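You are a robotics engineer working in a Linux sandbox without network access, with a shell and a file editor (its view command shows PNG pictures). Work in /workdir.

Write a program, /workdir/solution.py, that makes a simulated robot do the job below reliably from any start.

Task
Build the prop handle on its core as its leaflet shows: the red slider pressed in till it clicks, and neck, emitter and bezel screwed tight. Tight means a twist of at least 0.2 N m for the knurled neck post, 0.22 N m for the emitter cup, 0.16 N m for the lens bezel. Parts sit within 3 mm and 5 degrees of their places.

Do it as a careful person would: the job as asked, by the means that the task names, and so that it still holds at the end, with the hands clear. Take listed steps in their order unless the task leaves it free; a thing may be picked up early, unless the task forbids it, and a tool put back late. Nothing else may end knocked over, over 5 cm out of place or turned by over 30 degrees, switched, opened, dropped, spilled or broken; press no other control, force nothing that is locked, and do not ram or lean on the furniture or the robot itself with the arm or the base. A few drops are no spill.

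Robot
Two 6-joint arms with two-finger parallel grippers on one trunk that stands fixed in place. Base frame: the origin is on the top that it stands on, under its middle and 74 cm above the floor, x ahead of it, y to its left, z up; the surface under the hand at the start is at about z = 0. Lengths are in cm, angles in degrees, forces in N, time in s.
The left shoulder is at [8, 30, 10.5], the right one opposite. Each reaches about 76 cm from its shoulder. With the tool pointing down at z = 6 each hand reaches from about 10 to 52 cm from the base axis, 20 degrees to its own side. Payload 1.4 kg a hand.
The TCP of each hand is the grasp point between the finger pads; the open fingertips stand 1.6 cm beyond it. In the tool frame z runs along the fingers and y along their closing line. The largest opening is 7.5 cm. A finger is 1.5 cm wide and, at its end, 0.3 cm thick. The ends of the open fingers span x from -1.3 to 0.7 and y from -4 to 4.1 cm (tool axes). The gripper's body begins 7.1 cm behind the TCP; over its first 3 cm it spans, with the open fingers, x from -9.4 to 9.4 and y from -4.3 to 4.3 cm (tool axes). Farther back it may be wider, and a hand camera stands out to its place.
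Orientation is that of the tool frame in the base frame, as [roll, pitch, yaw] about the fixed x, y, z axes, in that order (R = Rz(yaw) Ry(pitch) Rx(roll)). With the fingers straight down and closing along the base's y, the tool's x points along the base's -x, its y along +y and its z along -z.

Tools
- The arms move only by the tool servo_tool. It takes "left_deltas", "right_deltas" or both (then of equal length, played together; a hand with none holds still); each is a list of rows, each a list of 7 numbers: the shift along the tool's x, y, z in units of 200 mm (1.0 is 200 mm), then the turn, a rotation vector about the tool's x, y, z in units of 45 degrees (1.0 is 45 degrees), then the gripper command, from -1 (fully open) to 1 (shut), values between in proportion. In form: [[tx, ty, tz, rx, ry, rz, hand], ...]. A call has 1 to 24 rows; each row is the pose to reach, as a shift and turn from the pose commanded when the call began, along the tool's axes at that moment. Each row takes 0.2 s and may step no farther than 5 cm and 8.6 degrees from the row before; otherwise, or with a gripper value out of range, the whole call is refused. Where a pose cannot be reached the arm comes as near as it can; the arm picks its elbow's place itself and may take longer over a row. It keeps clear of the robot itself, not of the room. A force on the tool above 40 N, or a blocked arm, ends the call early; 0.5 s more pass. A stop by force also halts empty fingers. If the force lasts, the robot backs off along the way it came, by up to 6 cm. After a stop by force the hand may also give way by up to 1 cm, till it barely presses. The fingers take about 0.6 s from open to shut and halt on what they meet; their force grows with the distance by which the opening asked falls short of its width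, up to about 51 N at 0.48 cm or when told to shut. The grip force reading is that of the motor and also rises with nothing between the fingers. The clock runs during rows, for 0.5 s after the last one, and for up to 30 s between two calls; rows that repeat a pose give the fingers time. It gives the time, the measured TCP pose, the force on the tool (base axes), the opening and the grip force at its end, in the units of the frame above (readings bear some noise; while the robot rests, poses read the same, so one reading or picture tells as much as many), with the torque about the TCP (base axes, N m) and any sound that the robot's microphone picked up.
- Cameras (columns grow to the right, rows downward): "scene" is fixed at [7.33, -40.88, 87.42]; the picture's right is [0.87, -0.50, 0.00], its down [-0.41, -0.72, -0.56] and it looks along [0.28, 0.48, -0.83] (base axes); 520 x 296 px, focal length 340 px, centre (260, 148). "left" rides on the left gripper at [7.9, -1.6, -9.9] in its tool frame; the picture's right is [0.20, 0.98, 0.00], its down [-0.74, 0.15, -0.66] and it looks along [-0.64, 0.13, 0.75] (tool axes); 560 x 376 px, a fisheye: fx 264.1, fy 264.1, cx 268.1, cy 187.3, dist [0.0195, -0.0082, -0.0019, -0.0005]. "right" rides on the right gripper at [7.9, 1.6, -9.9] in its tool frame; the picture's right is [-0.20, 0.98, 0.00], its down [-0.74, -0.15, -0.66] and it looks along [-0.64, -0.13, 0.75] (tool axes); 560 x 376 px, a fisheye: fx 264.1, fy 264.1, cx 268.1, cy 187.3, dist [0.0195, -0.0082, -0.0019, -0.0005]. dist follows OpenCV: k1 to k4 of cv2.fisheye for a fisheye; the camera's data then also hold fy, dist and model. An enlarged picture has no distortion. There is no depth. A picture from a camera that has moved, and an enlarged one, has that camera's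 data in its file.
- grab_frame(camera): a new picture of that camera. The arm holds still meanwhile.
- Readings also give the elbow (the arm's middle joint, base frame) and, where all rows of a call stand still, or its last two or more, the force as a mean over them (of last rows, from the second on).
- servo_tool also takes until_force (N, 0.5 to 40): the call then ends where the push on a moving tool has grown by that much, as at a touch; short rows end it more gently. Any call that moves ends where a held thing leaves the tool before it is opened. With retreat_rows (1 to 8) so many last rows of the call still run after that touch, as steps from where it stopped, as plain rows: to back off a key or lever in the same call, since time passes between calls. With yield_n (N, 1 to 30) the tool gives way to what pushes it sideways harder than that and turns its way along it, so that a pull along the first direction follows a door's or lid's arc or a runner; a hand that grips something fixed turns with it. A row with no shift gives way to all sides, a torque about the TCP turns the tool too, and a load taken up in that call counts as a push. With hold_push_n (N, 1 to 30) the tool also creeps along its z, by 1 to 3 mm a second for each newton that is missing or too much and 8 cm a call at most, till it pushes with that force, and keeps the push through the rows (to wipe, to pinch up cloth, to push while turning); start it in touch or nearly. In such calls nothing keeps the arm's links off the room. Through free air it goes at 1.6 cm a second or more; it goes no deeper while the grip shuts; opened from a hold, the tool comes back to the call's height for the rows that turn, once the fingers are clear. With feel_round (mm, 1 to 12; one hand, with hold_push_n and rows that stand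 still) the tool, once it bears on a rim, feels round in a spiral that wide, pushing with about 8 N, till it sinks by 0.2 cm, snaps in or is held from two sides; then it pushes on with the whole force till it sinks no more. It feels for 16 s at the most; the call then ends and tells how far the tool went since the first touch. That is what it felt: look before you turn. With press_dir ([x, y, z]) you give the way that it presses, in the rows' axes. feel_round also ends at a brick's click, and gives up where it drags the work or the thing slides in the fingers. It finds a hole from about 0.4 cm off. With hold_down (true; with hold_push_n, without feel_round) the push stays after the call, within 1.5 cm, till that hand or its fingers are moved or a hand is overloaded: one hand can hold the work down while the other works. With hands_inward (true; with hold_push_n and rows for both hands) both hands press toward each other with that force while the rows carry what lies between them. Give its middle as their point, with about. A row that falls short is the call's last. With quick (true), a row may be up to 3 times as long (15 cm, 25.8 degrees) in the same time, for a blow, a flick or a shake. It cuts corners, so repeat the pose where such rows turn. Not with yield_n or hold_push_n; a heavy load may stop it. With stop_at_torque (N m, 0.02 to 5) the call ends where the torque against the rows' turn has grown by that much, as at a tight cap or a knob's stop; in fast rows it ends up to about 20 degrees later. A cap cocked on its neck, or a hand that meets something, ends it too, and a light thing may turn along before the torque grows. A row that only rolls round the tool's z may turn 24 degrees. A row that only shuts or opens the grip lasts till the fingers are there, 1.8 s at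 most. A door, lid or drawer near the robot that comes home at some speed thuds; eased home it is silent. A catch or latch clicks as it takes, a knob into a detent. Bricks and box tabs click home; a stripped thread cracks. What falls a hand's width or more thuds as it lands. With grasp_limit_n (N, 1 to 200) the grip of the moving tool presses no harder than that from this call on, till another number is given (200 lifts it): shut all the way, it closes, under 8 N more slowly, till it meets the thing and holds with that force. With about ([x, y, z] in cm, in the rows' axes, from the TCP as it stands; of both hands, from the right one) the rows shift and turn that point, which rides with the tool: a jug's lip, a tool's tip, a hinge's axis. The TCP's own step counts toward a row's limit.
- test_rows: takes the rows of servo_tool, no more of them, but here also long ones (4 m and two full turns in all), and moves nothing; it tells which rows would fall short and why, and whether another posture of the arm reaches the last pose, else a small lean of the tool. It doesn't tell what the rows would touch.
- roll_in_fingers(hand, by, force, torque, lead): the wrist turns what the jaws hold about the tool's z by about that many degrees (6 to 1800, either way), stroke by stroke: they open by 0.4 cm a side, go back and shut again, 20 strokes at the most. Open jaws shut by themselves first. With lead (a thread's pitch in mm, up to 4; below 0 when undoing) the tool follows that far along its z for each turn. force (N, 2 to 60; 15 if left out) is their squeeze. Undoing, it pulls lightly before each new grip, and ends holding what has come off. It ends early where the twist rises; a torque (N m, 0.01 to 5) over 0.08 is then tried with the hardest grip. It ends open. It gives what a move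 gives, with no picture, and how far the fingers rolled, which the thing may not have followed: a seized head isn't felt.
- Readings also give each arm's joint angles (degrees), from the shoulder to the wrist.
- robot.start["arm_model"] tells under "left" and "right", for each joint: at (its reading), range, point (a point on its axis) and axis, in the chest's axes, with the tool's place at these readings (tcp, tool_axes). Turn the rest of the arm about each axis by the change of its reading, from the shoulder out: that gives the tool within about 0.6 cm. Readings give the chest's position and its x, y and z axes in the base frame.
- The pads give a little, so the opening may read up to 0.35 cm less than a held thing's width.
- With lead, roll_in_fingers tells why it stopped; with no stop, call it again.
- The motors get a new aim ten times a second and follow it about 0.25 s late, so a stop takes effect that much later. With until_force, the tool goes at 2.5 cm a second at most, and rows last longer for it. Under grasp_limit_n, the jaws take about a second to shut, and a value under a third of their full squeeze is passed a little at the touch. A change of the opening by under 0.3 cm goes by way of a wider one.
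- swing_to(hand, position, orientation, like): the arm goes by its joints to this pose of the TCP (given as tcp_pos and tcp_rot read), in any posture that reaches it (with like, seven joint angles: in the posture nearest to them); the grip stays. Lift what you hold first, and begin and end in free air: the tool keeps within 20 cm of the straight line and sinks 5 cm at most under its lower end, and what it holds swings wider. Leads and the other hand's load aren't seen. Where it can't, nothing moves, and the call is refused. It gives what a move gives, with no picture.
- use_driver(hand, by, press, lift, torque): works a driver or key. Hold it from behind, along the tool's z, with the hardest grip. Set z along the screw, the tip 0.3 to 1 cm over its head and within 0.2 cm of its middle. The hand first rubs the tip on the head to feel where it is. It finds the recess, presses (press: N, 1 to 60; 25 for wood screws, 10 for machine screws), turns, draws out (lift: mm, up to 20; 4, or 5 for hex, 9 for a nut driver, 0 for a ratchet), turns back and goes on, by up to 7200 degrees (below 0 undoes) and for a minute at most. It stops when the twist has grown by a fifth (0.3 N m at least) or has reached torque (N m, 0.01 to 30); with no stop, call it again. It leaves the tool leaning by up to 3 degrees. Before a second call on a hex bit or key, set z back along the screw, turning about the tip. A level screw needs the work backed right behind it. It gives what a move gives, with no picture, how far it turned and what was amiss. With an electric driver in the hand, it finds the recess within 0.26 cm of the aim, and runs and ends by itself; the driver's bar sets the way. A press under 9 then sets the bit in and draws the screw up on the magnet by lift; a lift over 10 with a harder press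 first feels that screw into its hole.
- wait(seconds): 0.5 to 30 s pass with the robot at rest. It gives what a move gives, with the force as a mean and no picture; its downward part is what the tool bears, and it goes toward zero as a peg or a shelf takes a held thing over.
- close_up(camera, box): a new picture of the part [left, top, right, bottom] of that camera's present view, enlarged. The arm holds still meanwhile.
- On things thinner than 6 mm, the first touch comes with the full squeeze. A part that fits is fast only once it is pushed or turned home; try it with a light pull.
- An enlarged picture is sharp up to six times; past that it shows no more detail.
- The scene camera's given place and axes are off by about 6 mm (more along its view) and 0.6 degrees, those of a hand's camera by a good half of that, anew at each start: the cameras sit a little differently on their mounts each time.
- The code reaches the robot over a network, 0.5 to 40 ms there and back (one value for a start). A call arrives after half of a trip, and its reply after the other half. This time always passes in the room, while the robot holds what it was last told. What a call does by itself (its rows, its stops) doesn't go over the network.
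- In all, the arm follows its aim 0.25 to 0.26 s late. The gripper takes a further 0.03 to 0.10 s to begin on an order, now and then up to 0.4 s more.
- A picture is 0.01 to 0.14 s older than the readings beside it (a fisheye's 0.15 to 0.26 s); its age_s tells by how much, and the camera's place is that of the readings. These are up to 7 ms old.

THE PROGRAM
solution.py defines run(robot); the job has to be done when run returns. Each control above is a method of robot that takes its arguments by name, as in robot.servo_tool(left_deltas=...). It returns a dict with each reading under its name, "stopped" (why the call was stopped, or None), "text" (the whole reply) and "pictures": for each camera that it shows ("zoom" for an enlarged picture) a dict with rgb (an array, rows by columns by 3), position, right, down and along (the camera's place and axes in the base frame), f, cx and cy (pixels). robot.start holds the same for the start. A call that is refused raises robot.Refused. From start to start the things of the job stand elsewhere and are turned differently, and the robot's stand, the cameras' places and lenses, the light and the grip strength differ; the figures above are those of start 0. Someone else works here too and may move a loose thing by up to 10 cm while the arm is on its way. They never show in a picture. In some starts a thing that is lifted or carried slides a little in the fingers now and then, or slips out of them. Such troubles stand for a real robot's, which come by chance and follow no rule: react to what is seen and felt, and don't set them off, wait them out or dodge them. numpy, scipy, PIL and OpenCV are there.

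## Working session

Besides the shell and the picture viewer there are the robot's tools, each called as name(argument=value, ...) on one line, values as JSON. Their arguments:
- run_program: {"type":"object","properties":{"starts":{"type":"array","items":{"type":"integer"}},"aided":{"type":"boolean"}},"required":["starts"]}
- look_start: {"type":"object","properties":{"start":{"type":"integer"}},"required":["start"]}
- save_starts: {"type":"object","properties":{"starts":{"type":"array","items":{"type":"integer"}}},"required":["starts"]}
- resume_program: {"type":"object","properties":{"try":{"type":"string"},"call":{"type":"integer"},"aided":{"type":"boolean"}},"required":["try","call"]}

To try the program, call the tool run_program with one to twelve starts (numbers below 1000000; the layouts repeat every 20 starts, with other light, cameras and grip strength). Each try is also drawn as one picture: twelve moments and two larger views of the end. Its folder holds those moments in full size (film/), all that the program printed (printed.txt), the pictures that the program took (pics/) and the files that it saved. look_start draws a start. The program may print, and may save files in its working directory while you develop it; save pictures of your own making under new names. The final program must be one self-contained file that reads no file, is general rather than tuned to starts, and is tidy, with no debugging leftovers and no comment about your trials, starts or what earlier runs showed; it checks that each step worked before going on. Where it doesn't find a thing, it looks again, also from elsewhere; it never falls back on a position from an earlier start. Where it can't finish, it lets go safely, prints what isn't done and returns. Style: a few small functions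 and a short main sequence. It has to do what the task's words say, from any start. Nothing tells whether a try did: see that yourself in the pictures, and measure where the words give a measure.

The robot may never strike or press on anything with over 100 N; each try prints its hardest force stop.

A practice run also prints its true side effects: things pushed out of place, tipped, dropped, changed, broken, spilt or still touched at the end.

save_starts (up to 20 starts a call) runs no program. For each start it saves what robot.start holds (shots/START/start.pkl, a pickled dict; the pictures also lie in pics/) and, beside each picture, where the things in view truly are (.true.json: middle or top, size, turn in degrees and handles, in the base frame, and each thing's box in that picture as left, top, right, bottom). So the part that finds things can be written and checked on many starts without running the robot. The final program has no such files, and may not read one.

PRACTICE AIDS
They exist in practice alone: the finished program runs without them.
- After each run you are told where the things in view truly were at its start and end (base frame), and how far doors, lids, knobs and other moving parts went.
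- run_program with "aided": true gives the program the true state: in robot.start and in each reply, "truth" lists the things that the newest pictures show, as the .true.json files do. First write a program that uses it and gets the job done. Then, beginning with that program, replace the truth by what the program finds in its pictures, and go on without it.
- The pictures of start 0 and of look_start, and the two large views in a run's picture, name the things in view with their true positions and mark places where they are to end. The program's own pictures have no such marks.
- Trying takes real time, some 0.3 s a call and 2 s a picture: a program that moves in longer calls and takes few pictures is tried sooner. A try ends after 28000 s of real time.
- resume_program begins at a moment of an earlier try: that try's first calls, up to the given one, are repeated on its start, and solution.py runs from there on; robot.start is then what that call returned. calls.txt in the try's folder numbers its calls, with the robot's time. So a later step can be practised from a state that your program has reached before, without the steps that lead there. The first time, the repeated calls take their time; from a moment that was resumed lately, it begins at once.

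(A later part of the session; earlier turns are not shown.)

```bash
cd /workdir; cat src/f_job.py
```

```text
# ---------------------------------------------------------------- the work

# Where a hand stands to look over the table: x, y to its own side, z and heading.
LOOKOUTS = [(20, 16, 15, -30), (26, 26, 15, 0), (24, 20, 15, -85), (26, 36, 14, 55), (38, 24, 14, -60), (26, 20, 13, -125),
            (24, 40, 12, 100)]


class Workshop:
    """The two arms at the kit."""

    def __init__(self, robot):
        self.robot, self.kit = robot, Kit((33, 3))
        self.arms = [Arm(robot, 'left'), Arm(robot, 'right')]
        self.worker = self.arms[0]  # the arm that has last gone for a part
        self.seat, self.entry = np.eye(4), 0.  # where the present part belongs, and how far above that it enters
        self.mishaps, self.lifted, self.caught = 0, False, False  # caught: its thread or latch has taken it

    def other(self, arm):
        return self.arms[arm is self.arms[0]]

    def around(self, arm):
        """All that an arm has to keep clear of; the other arm comes last."""
        other = self.other(arm)
        return self.kit.obstacles() + [Spheres(other.spheres(other.T, other.gap) + [0, 0, 0, 2])]

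    def entered(self, foot):
        """Whether the present part, with its foot at this place, has begun to go on."""
        offset = foot - self.seat[:3, 3]
        return np.hypot(*offset[:2]) < 1 and offset[2] < self.entry - .3

    def hands(self):
        return [finger for arm in self.arms for finger in arm.fingers()]

    def travel(self, arm, goal, rest=3):
        arm.watching = None
        reply = arm.follow(route(arm, goal, self.around(arm), arm.load), rest=rest)
        if reply['stopped']:
            raise Trouble(f'the {arm.name} arm was stopped on its way: {reply["stopped"]}')

    def room_for(self, arm, T, work, enough):
        """How far an arm at a pose keeps from the other arm at some poses (work), if that is not enough."""
        return min(Spheres(self.other(arm).spheres(W, OPEN)).clearance(arm.spheres(T, OPEN), enough) for W in work)

    def park(self, arm, work=()):
        """Takes an arm back to its side, away from the other arm and its next poses."""
        rests = [pose((x, y * arm.side, 17), leaning(heading * arm.side, 30)) for x, y, heading in ((26, 32, 0), (24, 42, 35))]
        work = [self.other(arm).T, *work]
        self.travel(arm, max(rests, key=lambda T: self.room_for(arm, T, work, 6 + 3 * self.mishaps)), rest=0)

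    def make_way(self, arm, work):
        """Parks the other arm, if it is near these poses of an arm."""
        other, enough = self.other(arm), 3.5 + 3 * self.mishaps
        if self.room_for(other, other.T, work, enough) < enough:
            self.park(other, work)

    # ------------------------------------------------------------ finding

    def find_kit(self):
        """Finds the kit in a hand camera's view: the best of some fits that begin at several places in front of the robot."""
        for x, y, heading in ((22, 26, -25), (26, 30, -50), (24, 28, 0)):
            for arm in self.arms:
                self.travel(arm, pose((x, y * arm.side, 15), leaning(heading * arm.side, 0)))
                view, (J, _) = arm.look(), arm.model.camera_errors(arm.q, arm.play)
                C, guesses = J @ arm.model.C @ J.T + spread([3, 2.5, 0], 0), [(32, y) for y in range(-9, 22, 6)]
                trials = [(Fit([view], Kit(guess).landmarks(), view.eye, C, arm.fingers()), guess) for guess in guesses]
                fit, guess = max(trials, key=lambda trial: trial[0].score)
                if fit.score > .45:
                    return Kit(guess + (fit.x[:3] @ fit.motion[:3, :3])[:2])
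        raise Trouble('the kit is not to be seen')

    def calibrate(self, arm):
        """Looks at the kit from several sides, to learn how the arm differs from its readings."""
        self.travel(arm, pose((30, 28 * arm.side, 15), leaning(0, 30)))
        arm.find_fingers()
        good = 0
        for x, y, z, heading, lean in [(4, 22, 12, 0, 0), (2, 19, 11, -45, 15), (-5, 24, 10, 10, 35), (-5, 26, 17, -20, 20),
                                       (0, 15, 21, -45, 40), (-2, 25, 11, -60, 35), (-8, 16, 14, 0, 25), (4, 30, 14, -40, 25)]:
            T = pose(self.kit.board.p + (x, y * arm.side, z), leaning(heading * arm.side, lean))
            if good < 6 and fits(arm, [T], OPEN, self.around(arm), 1.):
                self.travel(arm, T)
                good += arm.register(arm.look(), self.kit.landmarks(), self.hands()) is not None
        self.kit.bases[arm.side].T[:2, 3] = apply(arm.model.stand(arm.model.x), self.kit.bases[arm.side].p)[:2]
        self.park(arm)
        if good < 3:
            raise Trouble(f'the {arm.name} camera does not find the kit')

    def survey(self):
        """Finds the kit, calibrates both arms on it, and finds the parts that lie loose."""
        self.kit = self.find_kit()
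        for arm in self.arms:
            self.calibrate(arm)
        self.search()

    def lookouts(self, near):
        """Arms and their poses from which the table is seen: at first over a point, if one is given, and round it."""
        shift, close = np.random.default_rng(self.mishaps).normal(size=4) * min(self.mishaps, 2), []
        posts = [(arm, pose((x, y * arm.side, z) + shift[:3] * [1.5, 1.5, 0], leaning(heading * arm.side + 8 * shift[3], 0)))
                 for x, y, z, heading in LOOKOUTS for arm in self.arms[::-1]]
        if near is None:
            return posts
        for turn, arm in product((0, 50, -50), (self.worker, self.other(self.worker))):
            heading = bearing(arm, near) + turn + 8 * shift[3]
            close.append((arm, pose(near * [1, 1, 0] + rot(2, heading) @ (-5, 0, 14), leaning(heading, 5))))
        return close + sorted(posts, key=lambda post: np.linalg.norm(post[1][:3, 3] - near))

    def search(self, near=None):
        """Looks over the table from one place after another, till no part is missing."""
        for arm, T in self.lookouts(near):
            if self.kit.missing() and fits(arm, [T], OPEN, self.kit.obstacles(), 1., 2):
                try:
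                    self.make_way(arm, [T])
                    arm.opening = OPEN
                    self.travel(arm, T)
                except Trouble:
                    continue
                self.spot(arm)

    def spot(self, arm):
        """Takes a close look at all that has the colour of a missing part, and notes the parts that it finds."""
        view, blockers = arm.look(), arm.fingers() + self.around(arm)[-1:]
        arm.register(view, self.kit.landmarks(), blockers)
        for name, spot in strangers(view, self.kit, blockers, sorted(self.kit.missing())):
            part = name in self.kit.missing() and recognise(arm.look(spot, 5), name, spot, self.kit, blockers)
            if part:
                part.loose = True
                self.kit.parts.insert(0, part)

    def sight(self, arm, part):
        """Looks whether a waiting part is where it was taken to be, and corrects its pose."""
        arm.register(arm.look(), self.kit.landmarks(), self.hands())
        if self.entered(part.p):
            return
        view = arm.look(part.middle, 4.5)
        if part.loose:
            seen = recognise(view, part.name, part.middle, self.kit, self.hands(), part)
        else:
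            others = [other for other in self.kit.landmarks() if other is not part] + self.kit.fittings[:3] + [self.kit.board]
            seen, fit = refit(view, part, [.4, .4, .08], [.7, .7, 3], self.hands() + others)
            seen = self.kit.levelled(seen, view.eye) if fit.score > .35 else None
        if seen is None:
            if part.loose or self.mishaps:
                self.kit.parts.remove(part)
            raise Trouble(f'the {part.name} is not where it was')
        change, part.T = twist_between(part.T, seen.T, part.middle), seen.T
        if np.linalg.norm(change[:3]) > 1.2 or np.degrees(np.linalg.norm(change[3:])) > 10:
            raise Trouble(f'the {part.name} lies otherwise than it seemed')

    # ------------------------------------------------------------ picking up and putting down

    def pick(self, arm, part, grasp):
        """Takes a waiting part and lifts it clear, unless it has entered: the core might come out of its holder with it."""
        self.worker = arm
        self.make_way(arm, [above(part.T @ grasp, distance) for distance in (0, 6)])
        arm.opening = width_of(part.name, grasp) + 1.6
        self.travel(arm, above(part.T @ grasp, 4))
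        self.sight(arm, part)
        G = part.T @ grasp
        arm.follow([above(G, 1.2)], step=1.5, rest=1)
        if arm.follow([G], step=.4, until_force=8)['stopped'] and np.linalg.norm((arm.T - G)[:3, 3]) > .3:
            arm.follow([above(G, 4)])
            raise Trouble(f'the fingers met something at the {part.name}')
        arm.settle(G, .12)
        arm.grip(0, grasp_limit_n=200)
        arm.load, free = part.at(inv(arm.T) @ part.T), not self.entered(part.p)
        if arm.holds() and free:
            arm.load = squared(arm.load, grasp)
            arm.follow([raised(arm.T, 1.8)], step=.6, free=False)
        if not arm.holds():
            arm.load = None
            arm.grip(width_of(part.name, grasp) + 1.6)
            arm.follow([above(G, 4)], step=2)
            if self.mishaps % 2:
                self.kit.parts.remove(part)
            raise Trouble(f'the fingers have missed the {part.name}')
        self.kit.parts.remove(part)
        self.lifted = True
        if free:
            arm.follow([raised(arm.target, 4)], step=2)
            self.check_grip(arm)

    def check_grip(self, arm):
        if not arm.holds():
            raise Trouble(f'the {arm.load.name} has slipped from the fingers')

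    def let_go(self, arm):
        """Opens the fingers and draws the hand back."""
        arm.load = None
        arm.grip(arm.gap + 1.2)
        here = arm.T
        away = [pose(rot(2, heading_of(here)) @ (-4.5, 0, dz)) @ here for dz in (2.5, 1, 4, 0)]
        arm.follow([max(away, key=lambda T: min(arm.clearance(T, arm.gap, self.around(arm), limit=1.), arm.room(T) / 4))], step=1.5, rest=3)

    def set_down(self, arm):
        """Puts the held part on a free place. It may topple there, so it counts as missing."""
        ways = list(placings(arm, self.kit, arm.load, self.kit.free_places(), self.mishaps, anyhow=True))
        if not ways:
            raise Trouble(f'there is no place to put the {arm.load.name} down')
        G = next((part for part in ways[:30] if self.plan(settled(part, self.kit))), ways[0]).T @ inv(arm.load.T)
        self.make_way(arm, [G, raised(G, 6)])
        self.travel(arm, raised(G, 4), rest=0)
        arm.follow([raised(G, 1.2)], step=1.5, rest=1)
        arm.follow([raised(G, .1)], step=.3, until_force=4)
        arm.load = None
        arm.grip(arm.gap + 1.2)
        arm.follow([raised(G, 4)], step=1.5)

    def rearrange(self, part):
        """Lays a part down in a handier way."""
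        places, skews = self.kit.free_places(), [0] if part.name in CLOCKED else [0, -12, 12]
        for arm, grasp in grasps(self.arms, self.kit, part, range(-180, 180, 5), skews, 45 if part.tilt > 135 else 0, self.mishaps):
            if any(placings(arm, self.kit, part.at(inv(grasp)), places, 0)):
                self.pick(arm, part, grasp)
                return self.set_down(arm)
        self.kit.parts.remove(part)

    # ------------------------------------------------------------ leading a part to its seat

    def plan(self, part):
        return plan(self.arms, self.kit, part, self.seat, self.entry, self.mishaps)

    def watch(self, arm, point, work):
        """Brings an arm to where its camera sees a point from the side of the other hand's poses (work)."""
        best = heading_of(work[0]) - 85 * arm.side
        if arm.watching is not None and abs(arm.watching[0] - best) < 25 and np.linalg.norm(arm.watching[1] - point) < 3:
            if self.room_for(arm, arm.T, work, 3.5) >= 3.5:
                return
        for heading in sorted(range(-120, 121, 10), key=lambda h: abs(h - best) + .3 * abs(h - bearing(arm, point))):
            for distance, height, lean in ((11, 9, 48), (14, 10, 50), (7, 8, 50), (13, -6, 63), (9, -4, 63)):
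                T = pose(point + rot(2, heading) @ (-distance, 0, height), leaning(heading, lean))
                if fits(arm, [T], OPEN, self.kit.obstacles(), 1.) and self.room_for(arm, T, work, 4) >= 4:
                    arm.opening = OPEN
                    self.travel(arm, T)
                    arm.watching = heading, point
                    return
        raise Trouble(f'the {arm.name} arm finds no place to watch from')

    def bring(self, name):
        """Takes a part and holds it over the stack. Gives the arm, and the seats to which it can turn the part."""
        part = next((part for part in self.kit.parts if part.name == name), None)
        if part is None:
            raise Trouble(f'the {name} is not to be seen')
        way, entered = self.plan(part), self.entered(part.p)
        if way is None:
            if not entered:
                self.rearrange(part)
            raise Trouble(f'no grasp fits the {name} as it lay')
        (arm, grasp, seats), height = way, part.p[2] - self.seat[2, 3] if entered else self.entry
        start = raised(seats[len(seats) // 2], height)
        work = [raised(start, dz) @ grasp for dz in (0, 4, -min(9, height))]
        self.make_way(arm, work)
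        self.pick(arm, part, grasp)
        if not self.entered(part.p):
            self.travel(arm, raised(start, 2.5) @ inv(arm.load.T), rest=0)
        self.watch(self.other(arm), start[:3, 3], work)
        return arm, seats

    def measure(self, arm, point, doubt):
        """Sees from both hands how the held part lies to the stack, and corrects its pose in the hand."""
        held, axes, blockers = arm.held, np.kron(np.eye(2), arm.T[:3, :3]), self.hands()
        x, C = np.zeros(6), axes @ spread(np.array([1, .4, 1]) * doubt, np.array([3, 10, 3]) * doubt) @ axes.T
        if held.name != 'slider' and not is_across(held.name, inv(arm.load.T)):
            C[5, 5] += np.radians(10 * doubt) ** 2
        origin, seen = apply(arm.T, PAD * UP), 0
        for eye in (arm, self.other(arm)):
            view, moved = eye.look(point, 3.4), held.at(twist(x, origin) @ held.T)
            anchor = eye.register(view, self.kit.stack, blockers + [moved], enough=.3, doubt=.1)
            sight = unit(point - view.eye)
            depth, nod = np.r_[.25 * sight, 0, 0, 0], np.r_[0, 0, 0, np.radians(2) * unit(np.cross(sight, UP))]
            noise = spread(.02, .5) + np.outer(depth, depth) + np.outer(nod, nod)
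            fit = Fit([view], [moved], origin, C + noise, blockers + self.kit.stack)
            if anchor and fit.score > .3:
                x, C = fit.update(x, C, np.eye(6), noise)
                seen += 1
        arm.load = held.at(inv(arm.T) @ twist(x, origin) @ held.T)
        return seen

    def align(self, arm, goal, doubt=.3):
        """Holds the part at a goal near the stack, as both cameras see it."""
        sightings = 0
        for _ in range(5):
            arm.rest()
            self.check_grip(arm)
            before = arm.held.T
            seen = self.measure(arm, before[:3, 3] + .3 * UP, doubt)
            change, doubt = twist_between(before, arm.held.T), .15 if seen == 2 else .5
            arm.settle(goal @ inv(arm.load.T))
            sightings += seen
            if seen == 2 and np.linalg.norm(change[:3]) < .15 and np.degrees(np.linalg.norm(change[3:])) < 2:
                return
        if sightings < 2:
            raise Trouble(f'the {arm.load.name} is not to be seen in the hand')

    def height(self, arm, seat):
        return arm.held.p[2] - seat[2, 3]

    def lead_down(self, arm, seat, depth, slack):
        """Lowers the held part to depth cm over its seat. Where it meets something, it is aligned anew."""
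        entry = min(self.entry, self.height(arm, seat))
        for attempt in range(7):
            aim = pose(rot(2, 90 * attempt) @ (.12 * (attempt > 1), 0, 0)) @ seat
            if attempt or not self.entered(arm.held.p):
                arm.follow([raised(seat, entry + .6) @ inv(arm.load.T)], step=.8, rest=1)
                self.align(arm, raised(aim, entry + .3))
            for dz, step in ((max(entry - 1.6, depth), .2), (depth, .5)):
                if arm.follow([raised(aim, dz) @ inv(arm.load.T)], step=step, until_force=5 + attempt, free=False)['stopped'] or dz == depth:
                    break
            self.check_grip(arm)
            if self.height(arm, seat) < depth + slack:
                return
            entry = min(entry, self.height(arm, seat))
        raise Trouble(f'the {arm.load.name} does not go on')

    def eyes(self, arm, point):
        """The arms as they stand, and then as they see a point from elsewhere."""
        yield from (arm, self.other(arm))
        for eye in (arm, self.other(arm)):
            try:
                eye.watching = None
                self.watch(eye, point, [self.other(eye).T])
                yield eye
            except Trouble:
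                continue

    def check_seat(self, arm, done=True, expected=True):
        """Makes sure that the topmost part sits as it should. If not, it is struck off the stack and waits where it is seen."""
        *rest, part = self.kit.stack
        sightings = []
        for eye in self.eyes(arm, part.middle):
            view = eye.look(part.middle, 4.5)
            eye.register(view, rest + [self.kit.holder], self.hands() + [part], enough=.3, doubt=.1)
            guesses = [part.at(part.T @ pose(R=rot(2, turn))) for turn in range(0, 360, 3 if part.name in DRAG else 360)]
            seen, fit = max((refit(view, guess, [.06, .06, .15], [.5, .5, 4], self.hands() + rest) for guess in guesses),
                            key=evidence)
            turn = wrapped(heading_of(seen.T) - heading_of(part.T)) * (part.name in DRAG)
            likely = expected or part.name in COLOURS and coloured(view, seen, self.hands() + rest)
            score = fit.score - .2 * (not likely) - (fit.x[2] < -.25)
            if score > .35 and done and fit.x[2] < .25 and abs(turn) < 3:
                part.T = part.T @ pose(R=rot(2, turn))
                return
            sightings.append((score, seen))
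        self.kit.stack.pop()
        score, seen = max(sightings, key=lambda sighting: sighting[0])
        if score > .4:
            self.kit.parts.insert(0, seen)
        raise Trouble(f'the {part.name} does not sit on the stack as it should')

    def leave(self, arm, seat):
        """Leaves the held part at its seat."""
        self.kit.stack.append(arm.load.at(seat))
        self.let_go(arm)
        self.check_seat(arm)

    # ------------------------------------------------------------ the three ways to mount a part

    def slip_on(self, arm, seats):
        """Lowers a part on to the stack, as far as the hand can go."""
        seat, lowest = seats[len(seats) // 2], min(self.entry, self.height(arm, seats[0]))
        while lowest > .05 and fits(arm, [raised(seat, max(lowest - .2, .05)) @ inv(arm.load.T)], arm.gap + .3, self.kit.obstacles(), .1):
            lowest = max(lowest - .2, .05)
        self.lead_down(arm, seat, lowest, .3)
        self.leave(arm, seat)

    def press_in(self, arm, seats):
        """Leads a part into its slot and presses it till it clicks."""
        self.lead_down(arm, seats[0], .1, .9)
        for force in (1.5, 3, 4.5, 6):
            if not arm.clicked:
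                arm.press(raised(seats[0], .1) @ inv(arm.load.T), force)
        arm.press(seats[0] @ inv(arm.load.T), 0)
        if not arm.clicked:
            raise Trouble(f'the {arm.load.name} has not clicked')
        self.caught = True
        self.leave(arm, seats[0])

    def screw_on(self, arm, seats):
        """Screws a part on, stroke by stroke, till it is tight."""
        seats = seats[len(seats) // 2 - 5:][:11]
        self.lead_down(arm, seats[5], THREAD - .1, .3)
        (pitch, tight, _), grasp, height = SCREWED[arm.load.name], inv(arm.load.T), self.height(arm, seats[0])
        self.make_way(arm, [T @ grasp for T in seats[::2]])
        self.caught, opening, stroke, drag = True, arm.gap + 1, seats[5:], []
        for _ in range(50):
            heights = height - .1 - pitch * np.arange(len(stroke)) * STEP / 360
            if arm.follow([raised(T, dz) @ grasp for T, dz in zip(stroke, heights)][1:], turn=8, free=False, stop_at_torque=tight)['stopped']:
                if self.tighten(arm, seats, grasp, opening, np.median(drag or 0) + 1.6 * tight):
                    return self.leave(arm, seats[0])
            drag.append(arm.moment[2])
            height, stroke = max(heights[-1] + .1, 0), seats
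            self.regrip(arm, [raised(T, height) @ grasp for T in seats], opening)
        raise Trouble(f'the {arm.load.name} does not get tight')

    def regrip(self, arm, stroke, opening):
        """Opens the fingers, goes back to the beginning of a stroke and grips again."""
        arm.grip(opening)
        arm.follow([T for T in stroke[:0:-1] if wrapped(heading_of(T) - heading_of(arm.T)) > 3] + stroke[:1], turn=8, rest=1)
        arm.grip(0)
        self.check_grip(arm)

    def tighten(self, arm, seats, grasp, opening, torque):
        """Turns on in small steps till the twist, read at rest, has come to torque."""
        self.regrip(arm, [T @ grasp for T in seats], opening)
        turn, twists = 0, [0.]
        while np.mean(twists[-2:]) <= torque and turn < STEP * (len(seats) - 2):
            turn += SCREWED[arm.load.name][2]
            arm.follow([seats[0] @ pose(R=rot(2, -turn)) @ grasp], free=False, rest=3)
            twists.append(arm.moment[2])
        arm.follow([arm.T], free=False)
        return np.mean(twists[-2:]) > torque

    # ------------------------------------------------------------ mishaps

    def empty_hand(self):
        """Lets a part go that is on the stack or lost, and puts any other down."""
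        arm = self.worker
        if arm.load:
            arm.rest()
            if self.caught or arm.gap < .3 or self.entered(arm.held.p):
                self.let_go(arm)
            else:
                arm.follow([raised(arm.T, 2)], step=1)
                self.set_down(arm)

    def recover(self, name):
        """Empties the hand and finds the part again. Tells whether it has slid down to its seat by itself."""
        self.empty_hand()
        near, simple = apply(self.worker.T, PAD * UP), name not in (*SCREWED, 'slider')
        if self.lifted and name in self.kit.missing() and np.linalg.norm((near - self.seat[:3, 3])[:2]) < 6:
            self.kit.stack.append(Body(name, SHAPES[name], raised(self.seat, THREAD * (name in SCREWED))))
            try:
                self.check_seat(self.worker, done=simple, expected=False)
                return True
            except Trouble:
                pass
        self.search(near)
        return False

    def mount(self, name, height):
        """Mounts the next part, with its foot at this height. After a mishap it clears up and tries again."""
        (self.seat, self.entry), self.lifted, self.caught = self.kit.seat(name, height), False, False
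        work = self.press_in if name == 'slider' else self.screw_on if name in SCREWED else self.slip_on
        for self.mishaps in range(14):
            try:
                if not (self.mishaps and self.recover(name)):
                    work(*self.bring(name))
                return
            except Trouble as trouble:
                print(f'Mishap: {trouble}.')
                if self.caught:
                    break
        self.empty_hand()
        raise Trouble(f'the {name} could not be mounted')


def run(robot):
    shop, to_do = Workshop(robot), list(LEAFLET)
    try:
        shop.survey()
        while to_do:
            shop.mount(*to_do[0])
            to_do.pop(0)
        print('The handle is built.')
    except Trouble as trouble:
        print(f'Stopped: {trouble}. Not mounted: {", ".join(name for name, _ in to_do)}.')
    for arm in shop.arms:
        try:
            shop.park(arm)
        except Trouble as trouble:
            print(f'Not parked: {trouble}.')
```

```bash
cd /workdir; cat src/c_arm.py src/e_plan.py
```

```text
# ---------------------------------------------------------------- the arms

LIMITS = np.array([[-148, -88, 2, -88, 2, -118], [173, 118, 175, 88, 178, 118]], float)
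SHOULDER, UPPER_ARM, FOREARM, WRIST, HAND = (6, 30, 10.5), 26.4, (24.5, 0, 6), 7.39, (4.4, 0, 16.64)
MASSES, STIFFNESS = np.array([1.5, 1., .45, .4, .7]), np.radians([80, 80, 80, 20, 10, 10])  # kg; N m a degree
OPEN = 7.5


def leaning(heading, lean):
    """The hand's orientation with its fingers leaning away from straight down, toward heading."""
    return rot(2, heading) @ rot(1, 180 - lean)


def forward(q, side):
    """The TCP's pose, and a point and the axis of each joint."""
    turret = rot(2, -side * q[0])
    base = np.array(SHOULDER) * [1, side, 1]
    shoulder = base + turret @ [2, 0, 0]
    elbow = shoulder + turret @ rot(1, q[1]) @ [0, 0, UPPER_ARM]
    knuckle = elbow + turret @ rot(1, q[1] + q[2] - 90) @ FOREARM
    pitched = turret @ rot(1, q[1] + q[2] + q[3] - 90)
    wrist = knuckle + pitched @ [WRIST, 0, 0]
    R = pitched @ rot(2, side * (q[4] - 90)) @ rot(0, -side * q[5]) @ rot(1, 90)
    axes = [-side * UP, turret[:, 1], turret[:, 1], turret[:, 1], side * pitched[:, 2], -side * R[:, 2]]
    return pose(wrist + R @ HAND, R), np.array([base, shoulder, elbow, knuckle, wrist, wrist]), np.array(axes)


def inverse(T, side):
    """The joint angles for a pose of the TCP; where the arm is too short, it is stretched toward it."""
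    w = T[:3, 3] - T[:3, :3] @ HAND - np.array(SHOULDER) * [1, side, 1]
    azimuth = np.degrees(np.arctan2(w[1], w[0]))
    R = rot(2, -azimuth) @ T[:3, :3]
    pitch = wrapped(np.degrees(np.arctan2(-R[2, 2], R[0, 2])) - 90) + 90
    yaw = np.degrees(np.arcsin(np.clip(R[1, 2], -1, 1)))
    roll = (rot(1, pitch) @ rot(2, yaw)).T @ R[:, 1]
    x, _, z = rot(2, -azimuth) @ w - [2, 0, 0] - rot(1, pitch) @ [WRIST, 0, 0]
    forearm = np.linalg.norm(FOREARM)
    bend = np.arccos(np.clip((x * x + z * z - UPPER_ARM ** 2 - forearm ** 2) / (2 * UPPER_ARM * forearm), -1, 1))
    q2 = np.degrees(np.arctan2(x, z) - np.arctan2(forearm * np.sin(bend), UPPER_ARM + forearm * np.cos(bend)))
    q3 = np.degrees(bend + np.arctan2(FOREARM[2], FOREARM[0]))
    return np.array([-side * azimuth, q2, q3, pitch - q2 - q3 + 90, 90 + side * yaw,
                     -side * np.degrees(np.arctan2(roll[2], roll[1]))])


def gravity(q, side):
    """The torque of the arm's weight on each joint."""
    T, points, axes = forward(q, side)
    masses = [*(points[1:4] + points[2:5]) / 2, points[4] + 2 * T[:3, 2], apply(T, [-3.5, 0, -9])]
    levers = (np.array(masses)[None] - points[:, None]) * (np.triu(np.ones((6, 5)), -1) * MASSES)[..., None]
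    return -.0981 * (np.cross(levers.sum(1), UP) * axes).sum(1)


class Calibration:
    """A Kalman filter on how an arm differs from its readings.

    Its state: each joint's offset, sag under load and play, the camera's seat, and the kit's place from the arm.
    """
    MEAN = np.r_[np.zeros(6), 0, .05, .1, .55, .65, .3, .1, .07, .07, .07, .04, .04, np.zeros(12)]
    SIGMA = np.r_[1.5, 2, 2, 2, 2, 2.5, .001, .03, .04, .15, .3, .1, np.full(6, .04),
                  .35, .35, .35, np.radians([.35, .35, .35]), 1.2, 1.2, .2, np.radians([.2, .5, .01])]
    REST = np.array([.06, .06, .06, .12, .12, .15])

    def __init__(self, side, lens):
        self.side, self.lens, self.x, self.C = side, lens, self.MEAN.copy(), np.diag(self.SIGMA ** 2)

    def error(self, q, play, x):
        return x[:6] + x[6:12] * gravity(q, self.side) - x[12:18] * play

    def stand(self, x):
        return twist(x[24:], np.array(SHOULDER) * [1, self.side, 1])

    def tool(self, q, play, x=None):
        x = self.x if x is None else x
        return self.stand(x) @ forward(q + self.error(q, play, x), self.side)[0]

    def seat(self, x=None):
        """The camera's displacement on the hand."""
        return twist((self.x if x is None else x)[18:24], self.lens)

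    def aim(self, T, play):
        """The joint angles to ask for, so that the TCP truly comes to T."""
        q = inverse(inv(self.stand(self.x)) @ T, self.side)
        return q - self.error(q - self.x[:6], play, self.x)

    def camera_errors(self, q, play):
        """How the camera's twist depends on the state, and the covariance of what the state leaves unexplained."""
        def camera(x):
            return self.tool(q, play, x) @ self.seat(x) @ pose(self.lens)
        here = camera(self.x)
        J = np.array([twist_between(here, camera(self.x + 1e-4 * e)) / 1e-4 for e in np.eye(len(self.x))]).T
        return J, J[:, :6] * self.REST ** 2 @ J[:, :6].T + spread(.04, .08)

    def learn(self, J, rest, fit):
        """Takes in a fit of bodies to a view: the camera is off by the opposite twist."""
        self.x, self.C = fit.update(self.x, self.C, -J, rest)


@lru_cache(None)
def finger(sign):
    """A finger's shapes, with the tip of its pad at y = 0: a thin wedge and the rib behind it."""
    wedge = [(.66, 0, 1.6), (-.65, 0, 1.6), (.66, .29, 1.6), (-.65, .29, 1.6),
             (.66, .23, -6), (-6.9, .23, -6), (.66, 1.6, -6), (-6.9, .6, -6)]
    rib = [(.66, .04, .6), (-1.3, .04, .6), (.66, .23, -6), (-6.5, .23, -6), (.66, 2.77, -6), (-6.5, 2.3, -6)]
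    return [Hull(np.array(corners) * [1, sign, 1]) for corners in (wedge, rib)]


@lru_cache(None)
def hand_spheres(side):
    """Spheres (x, y, z, radius) that cover the shut hand, and how far each moves with the opening."""
    rows = [(x, y, -8, 2.3, 0) for x in (-1.3, -4.4, -7.4) for y in (-2.6, 0, 2.6)] + [(-4.4, 0, z, 3.6, 0) for z in (-12, -16.6)]
    rows += [(7.9, -1.6 * side, -9.9, 1.9, 0)] + [(x, -.2 * x * side, -11.5 + .15 * x, 1.3, 0) for x in (1, 3, 5)]
    rows += [(x, sign * y, z, .9, sign / 2) for x, z in ((-6.3, -5.3), (-7.7, -5.9), (-9, -6.2)) for y in (1.1, 2) for sign in (-1, 1)]
    for z in (1.6, 1.1, .5, -.2, -1, -2, -3.3, -4.6, -6):
        back = (1.6 - z) / 7.6
        for x in np.linspace(.66, -.65 - 6.25 * back, 3 + int(4 * back)):
            for y in (.23 * back, max(.29 + 1.31 * back, .29 - .414 * z)):
                rows += [(x, sign * y, z, .3 * back, sign / 2) for sign in (-1, 1)]
    return np.array(rows)


class Arm:
    """One arm. Poses are true ones, in the frame of the kit as the cameras see it."""

    def __init__(self, robot, name):
        self.robot, self.name, self.side = robot, name, 1 if name == 'left' else -1
        self.opening, self.play, self.load, self.watching, self.clicked = OPEN, np.zeros(6), None, None, False
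        self.barred = []  # postures in which the arm has been kept from going on by the robot's body
        self.read(robot.start)
        self.commanded = self.reading
        self.fisheye = View(robot.start['pictures'][name])
        self.mount = inv(self.reading) @ self.fisheye.T
        self.model = Calibration(self.side, self.mount[:3, 3])

    def read(self, reply):
        R = Rotation.from_euler('xyz', reply[self.name + '_tcp_rot'], degrees=True).as_matrix()
        self.reading = pose(reply[self.name + '_tcp_pos'], R)
        self.q, self.gap = inverse(self.reading, self.side), reply[self.name + '_finger_gap']
        self.force, self.moment = np.array(reply[self.name + '_contact_force']), np.array(reply[self.name + '_moment'])

    @property
    def T(self):
        return self.model.tool(self.q, self.play)

    @property
    def held(self):
        return self.load.at(self.T @ self.load.T)

    @property
    def target(self):
        return self.model.tool(inverse(self.commanded, self.side), self.play)

    def room(self, T):
        """How many degrees the joint that is nearest to a limit has left at this pose."""
        q = self.model.aim(T, 0)
        return min(*(q - LIMITS[0]), *(LIMITS[1] - q), q[2] - 25, *(np.abs(q - barred).max() - 8 for barred in self.barred))

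    def spheres(self, T, gap, load=None):
        """Spheres that cover upper arm (5), forearm (6), wrist and hand at a pose, and the load: a body at its pose in the hand."""
        hand, (_, joints, axes) = hand_spheres(self.side), forward(self.model.aim(T, 0), self.side)
        shoulder, elbow, knuckle, wrist = apply(self.model.stand(self.model.x), joints[1:5])
        corner = knuckle + rotv(axes[1] * np.arctan2(FOREARM[2], FOREARM[0])) @ unit(elbow - knuckle) * FOREARM[0]
        rows = [np.c_[np.linspace(shoulder, elbow, 5), (7.5, 5, 5, 5, 5.5)],
                np.c_[np.linspace(corner, knuckle, 6), (5.5, 4.5, 4.5, 4.5, 4.5, 4.5)],
                np.c_[np.linspace(knuckle, wrist, 3)[1:] + np.outer((4.5, 6), axes[4] * self.side), (3.6, 4)],
                np.c_[apply(T, hand[:, :3] + np.outer(hand[:, 4], (0, gap, 0))), hand[:, 3]]]
        rows += [[[*apply(T @ load.T, shape.middle), shape.extent]] for shape in (load.shapes[:2] if load else ())]
        return np.concatenate(rows)

    def clearance(self, T, gap, obstacles, load=None, limit=2.):
        """How far the arm keeps from the obstacles and from itself, if that is under limit."""
        upper_arm, spheres = np.split(self.spheres(T, gap, load), [4])
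        limit = Spheres(upper_arm - [0, 0, 0, 1.3]).clearance(spheres[7:], limit)
        for obstacle in obstacles:
            limit = obstacle.clearance(spheres, limit)
            if limit < -.5:
                break
        return limit

    def servo(self, commands, free=True, **options):
        """Plays poses as the motors read them. In free air, the next move makes up for what this one fell short."""
        for first in range(0, len(commands), 24):
            batch = commands[first:first + 24]
            steps = [twist_between(np.eye(4), inv(self.commanded) @ T) for T in batch]
            rows = [[*map(float, x[:3] / 20), *map(float, np.degrees(x[3:]) / 45), 1 - 2 * self.opening / OPEN] for x in steps]
            try:
                reply = self.robot.servo_tool(**{self.name + '_deltas': rows}, **options)
            except self.robot.Refused as refusal:
                raise Trouble(f'a move of the {self.name} arm was refused: {refusal}')
            reply['stopped'] = reply['stopped'] or ('out of reach' if 'out of reach' in reply['text'] else None)
            before = self.q
            self.read(reply)
            self.barred += [self.q] * ("robot's body" in reply['text'])
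            self.clicked |= any(sound in reply['text'].partition('heard:')[2] for sound in ('click', 'snap'))
            for change in np.diff([before, *([self.q] if reply['stopped'] else [inverse(T, self.side) for T in batch])], axis=0):
                self.play = np.clip(self.play + change / .7, -1, 1)
            self.commanded = self.reading if reply['stopped'] else batch[-1]
            if reply['stopped']:
                break
        if free and np.linalg.norm(self.force) < 5:
            self.commanded = twist(.6 * twist_between(self.commanded, self.reading), self.commanded[:3, 3]) @ self.commanded
        return reply

    def command(self, T):
        return forward(self.model.aim(T, self.play), self.side)[0]

    def follow(self, poses, step=4., turn=7., rest=0, **options):
        """Moves through poses along straight lines, in rows of at most step cm and turn degrees."""
        commands, here = [], self.target
        for T in poses:
            x = twist_between(here, T)
            n = int(np.ceil(max(np.linalg.norm(x[:3]) / step, np.degrees(np.linalg.norm(x[3:])) / turn, 1e-3)))
            commands += [self.command(twist(x * k / n, here[:3, 3]) @ here) for k in range(1, n + 1)]
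            here = T
        return self.servo(commands + commands[-1:] * rest, **options)

    def settle(self, T, tolerance=.06):
        """Goes to a pose nearby, till the readings agree with it."""
        for _ in range(4):
            self.follow([T], step=1.5, rest=1)
            if np.linalg.norm(self.T[:3, 3] - T[:3, 3]) < tolerance:
                break

    def press(self, T, force):
        """Presses straight down at a pose: the command lies as far off as the soft joints give way."""
        q = self.model.aim(T, self.play)
        _, points, axes = forward(q, self.side)
        torques = (np.cross(T[:3, 3] - points, -force * UP) * axes).sum(1) / 100
        self.servo([forward(q + torques * (1 / STIFFNESS + self.model.x[6:12]), self.side)[0]] * 3, free=False)

    def grip(self, opening, **options):
        self.opening = float(np.clip(opening, 0, OPEN))
        return self.servo([self.commanded], free=False, **options)

    def holds(self):
        return abs(self.gap - width_of(self.load.name, inv(self.load.T))) < .4

    def rest(self):
        """Stands still for so long that a picture shows the present pose."""
        self.servo([self.commanded] * 2, free=False)

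    def fingers(self, T=None, gap=None):
        T, gap = self.T if T is None else T, self.gap if gap is None else gap
        return [Body('finger', finger(sign), T @ pose((0, sign * gap / 2, 0))) for sign in (-1, 1)]

    def look(self, point=None, radius=0.):
        """A view from the hand's camera: the whole of it, or enlarged to radius cm round a point."""
        seated = self.T @ self.model.seat()
        if point is None:
            return View(self.robot.grab_frame(camera=self.name)['pictures'][self.name], seated @ self.mount)
        self.fisheye.T = seated @ self.mount
        half = np.clip(self.fisheye.f * np.arctan2(radius, np.linalg.norm(point - self.fisheye.eye)), 36, 180)
        middle = np.clip(self.fisheye.project(point), half, self.fisheye.size - half)
        box = [int(v) for v in (*(middle - half), *(middle + half))]
        return View(self.robot.close_up(camera=self.name, box=box)['pictures']['zoom'], seated @ self.mount)

    def register(self, view, bodies, blockers=(), enough=.4, doubt=.03):
        """Fits a view to bodies whose places are known within doubt, and learns from it. Gives the fit if it is good."""
        J, rest = self.model.camera_errors(self.q, self.play)
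        rest = rest + spread(doubt, doubt)
        fit = Fit([view], bodies, view.eye, J @ self.model.C @ J.T + rest, blockers)
        if fit.score < enough:
            return None
        self.model.learn(J, rest, fit)
        view.T = inv(fit.motion) @ view.T
        return fit

    def find_fingers(self):
        """Learns the camera's seat from where it sees the open fingers."""
        view = self.look(apply(self.T, [0, 0, 0]), 5.5)
        view.T = inv(self.T) @ view.T
        J, rest = np.eye(len(self.model.x))[18:24], spread(.02, .3)
        fit = Fit([view], self.fingers(np.eye(4)), view.eye, J @ self.model.C @ J.T)
        if fit.score > .3:
            self.model.learn(J, rest, fit)
        return fit.score > .3


# ---------------------------------------------------------------- planning moves

PAD = 1.1  # a part is gripped so far beyond the TCP
STEP = 7.2  # five such turns lead from one flat of a part to the next


def gripping(name, heading, lean, skew):
    """The hand's pose in the frame of a part that it grips."""
    middle = ACROSS[name][0] if name in ACROSS and heading % 180 == 90 else 0
    return pose((middle, 0, GRIPS[name][0]), rot(2, heading) @ rot(0, skew) @ leaning(0, lean)) @ pose((0, 0, -PAD))


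def squared(load, grasp):
    """A part in the hand as the closing fingers leave it: midway between them, and with its axis along their faces."""
    pad, axis = apply(load.T @ grasp, PAD * UP), load.T[:3, 2]
    return load.at(twist(np.r_[0, -pad[1], 0, np.cross(axis, unit(axis * [1, 0, 1]))], pad) @ load.T)


def above(T, distance):
    """A pose of the hand from which it comes down on to T, square to its closing line."""
    return pose(distance * unit(UP - T[2, 1] * T[:3, 1])) @ T


def is_across(name, grasp):
    return name in ACROSS and abs(grasp[0, 1]) > .995


def width_of(name, grasp):
    """How wide a part is between the fingers."""
    return (ACROSS if is_across(name, grasp) else GRIPS)[name][1]


def bearing(arm, p):
    """The heading from the arm's shoulder to a point."""
    return np.degrees(np.arctan2(p[1] - SHOULDER[1] * arm.side, p[0] - SHOULDER[0]))


def fits(arm, poses, gap, obstacles, margin=.15, room=4):
    return all(arm.room(T) > room for T in poses) and all(arm.clearance(T, gap, obstacles, limit=margin) >= margin for T in poses)


def reaches(arm, kit, part, grasp):
    """Whether the open fingers can come down round a part with this grasp, and close on it alone."""
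    G, width = above(part.T @ grasp, .15), width_of(part.name, grasp)
    if len(part.shapes) > 1 and isinstance(part.shapes[0], Lathe) and not is_across(part.name, grasp):
        lug = [Body('lug', [Hull(corners_of(part.name, 1))], part.T)]
        if not (fits(arm, [G], width, lug, .05) and fits(arm, [G], width + 1.6, lug, .35)):
            return False
    others = kit.obstacles(part)
    return fits(arm, [G, above(G, 2), above(G, 4)], width + 1.6, others, .1, 2.5) and fits(arm, [G], width, others, -.1, 2.5)


def grasps(arms, kit, part, leans, skews, best_slant, whim):
    """Arms and grasps with which a part can be taken as it lies: the handiest first, give or take whim."""
    options, random = [], np.random.default_rng(whim)
    for heading, lean, skew in product(range(-180, 180, 90 if part.name == 'slider' else 9), leans, skews):
        G = part.T @ gripping(part.name, heading, lean, skew)
        tips = apply(G, list(product((-.66, .66), np.array([-.5, .5]) * (width_of(part.name, inv(part.T) @ G) + 2.2), [1.6])))
        floors = [part.p[2] + .1 if kit.on_core(part) else kit.floor(tip, .2) for tip in tips]
        lift, slant = max(0, *(floors - tips[:, 2])), angle(G[:3, 2], -UP)
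        if lift < .7 and abs(G[2, 1]) < .4 and slant < 62:
            cost = 3 * abs(slant - best_slant) + 100 * (lift + abs(G[2, 1])) + 5 * abs(skew) + 25 * (heading % 36 != 18) + 15 * (heading % 2)
            for arm in arms:
                folded = max(0, -30 - inverse(G, arm.side)[1])
                effort = abs(wrapped(heading_of(G) - bearing(arm, part.p))) - 3 * arm.side * part.p[1] + 4 * folded
                options.append((cost + effort + 40 * whim * random.random(), arm, inv(part.T) @ above(G, lift)))
    return ((arm, grasp) for _, arm, grasp in sorted(options, key=lambda option: option[0]) if reaches(arm, kit, part, grasp))


def seats_for(arm, kit, name, grasp, seat, entry):
    """The widest range of turns of a seat, clockwise and a STEP apart, to which an arm can bring a part with this grasp."""
    def works(turn, heights):
        way = [raised(seat @ pose(R=rot(2, turn)), dz) @ grasp for dz in heights]
        return fits(arm, way, width_of(name, grasp) + 1, kit.obstacles(), .05, 5)

    natural, entering = bearing(arm, seat[:3, 3]) - heading_of(seat @ grasp), (entry + 2.5, entry, max(entry - 1.5, 0))
    turns = [0] if name in CLOCKED else natural - STEP * np.arange(-10, 11)
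    good = np.array([turn for turn in turns if works(turn, (0, THREAD) if name in SCREWED else entering)])
    good = max(np.split(good, np.flatnonzero(np.diff(good) < -1.5 * STEP) + 1), key=len)
    return [seat @ pose(R=rot(2, turn)) for turn in good] if len(good) and works(good[len(good) // 2], entering) else []


def plan(arms, kit, part, seat, entry, whim):
    """An arm and a grasp that take a part as it lies and bring it to its seat, and the seats that they reach; or None."""
    hopeless = set()
    for arm, grasp in grasps(arms, kit, part, range(25, 65, 5), [0], 55 if kit.on_core(part) else 40, whim):
        kind = arm.name, *np.round(grasp[0 if part.name in CLOCKED else 2, :3], 3)
        seats = [] if kind in hopeless else seats_for(arm, kit, part.name, grasp, seat, entry)
        if len(seats) > (10 if part.name in SCREWED else 0 if part.name in CLOCKED else 3):
            return arm, grasp, seats
        hopeless.add(kind)
    return None


def placings(arm, kit, load, places, whim, anyhow=False):
    """A held part as an arm can put it down for either arm: upright, else lying with its top toward that arm, else anyhow."""
    options, grasp, random, done = [], inv(load.T), np.random.default_rng(whim), set()
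    for (i, place), side in product(enumerate(places), (1, -1)):
        own, taker = (np.array(SHOULDER) * [[1, arm.side, 0], [1, side, 0]] - place * [1, 1, 0])
        strains = np.abs(np.linalg.norm([own, taker], axis=1) - 35)
        for turn, lean in product(range(-90, 91, 30), range(-45, 46, 15)) if strains.max() < 11 else ():
            R = leaning(bearing(arm, place) + turn, lean) @ load.T[:3, :3]
            tilt, cost = angle(R[:, 2], UP), .2 * abs(turn) + strains.mean() + 5 * whim * random.random()
            if tilt < (50 if load.name in TWO_SIDED else 25) and load.name != 'slider':
                options.append((cost + tilt, (i, 0), R))
            elif abs(tilt - 90) < 20 and load.name not in TWO_SIDED:
                options.append((cost + 60 + abs(tilt - 90) + angle(R[:, 2], taker), (i, side), R))
            elif anyhow:
                options.append((cost + 300, (i, side), R))
    for _, kind, R in sorted(options, key=lambda option: option[0]):
        part = None if kind in done else resting(load.name, R, places[kind[0]])
        if part and fits(arm, [raised(part.T, dz) @ grasp for dz in (.5, 4)], width_of(load.name, grasp) + 1.2, kit.obstacles(), .1):
            done.add(kind)
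            yield part


def settled(part, kit):
    """How a part that is put down a little aslant will come to rest."""
    axis = part.T[:3, 2]
    turn = np.cross(axis, np.sign(axis[2]) * UP if abs(axis[2]) > .6 else unit(axis * [1, 1, 0]))
    return resting(part.name, rotv(unit(turn) * np.arcsin(np.linalg.norm(turn))) @ part.T[:3, :3],
                   np.r_[part.middle[:2], kit.ground(part.middle)])


def hands_at(arm, corners, spacing=1.5):
    """The hand's poses on the way through some sets of joint angles."""
    poses = []
    for a, b in zip(corners, corners[1:]):
        n = int(np.abs(b - a) @ [.8, .8, .7, .4, .3, .15] / spacing / 1.3) + 1
        poses += [arm.model.tool(q, 0) for q in np.linspace(a, b, n + 1)[1:]]
    return poses


def route(arm, goal, obstacles, load=None):
    """A way by the joints to a pose that keeps clear of the obstacles: the shortest of some random ones."""
    ends, gap, random = (arm.target, goal), max(arm.gap, arm.opening), np.random.default_rng(0)
    first, last = (arm.model.aim(T, 0) for T in ends)
    spare = [arm.clearance(T, gap, obstacles, load) - .1 for T in ends]

    def clear(T):
        need = min(1.5, *(s + .25 * np.linalg.norm((T - end)[:3, 3]) for s, end in zip(spare, ends)))
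        return arm.clearance(T, gap, obstacles, load, need) >= need

    def detour(size):
        shares = np.sort(random.uniform(0, 1, random.integers(1, 3)))
        offset = size * (random.normal(size=6) * [1, .7, .7, 1, 1, .5] + [0, -1, -.3, .5, 0, 0])
        return [first, *(np.clip(first + s * (last - first) + offset, *(LIMITS + [[6], [-6]])) for s in shares), last]

    ways = [[first, last]] + [detour(size) for size in np.linspace(3, 28, 400)]
    for way in sorted(ways, key=lambda way: np.linalg.norm(np.diff(way, axis=0) * [1, 1, 1, .5, .4, .2], axis=1).sum()):
        poses = hands_at(arm, way)
        if all(clear(T) for start in (2, 0, 1, 3) for T in poses[start::4]):
            return hands_at(arm, way, 3.)
    raise Trouble(f'the {arm.name} arm finds no free way')
```

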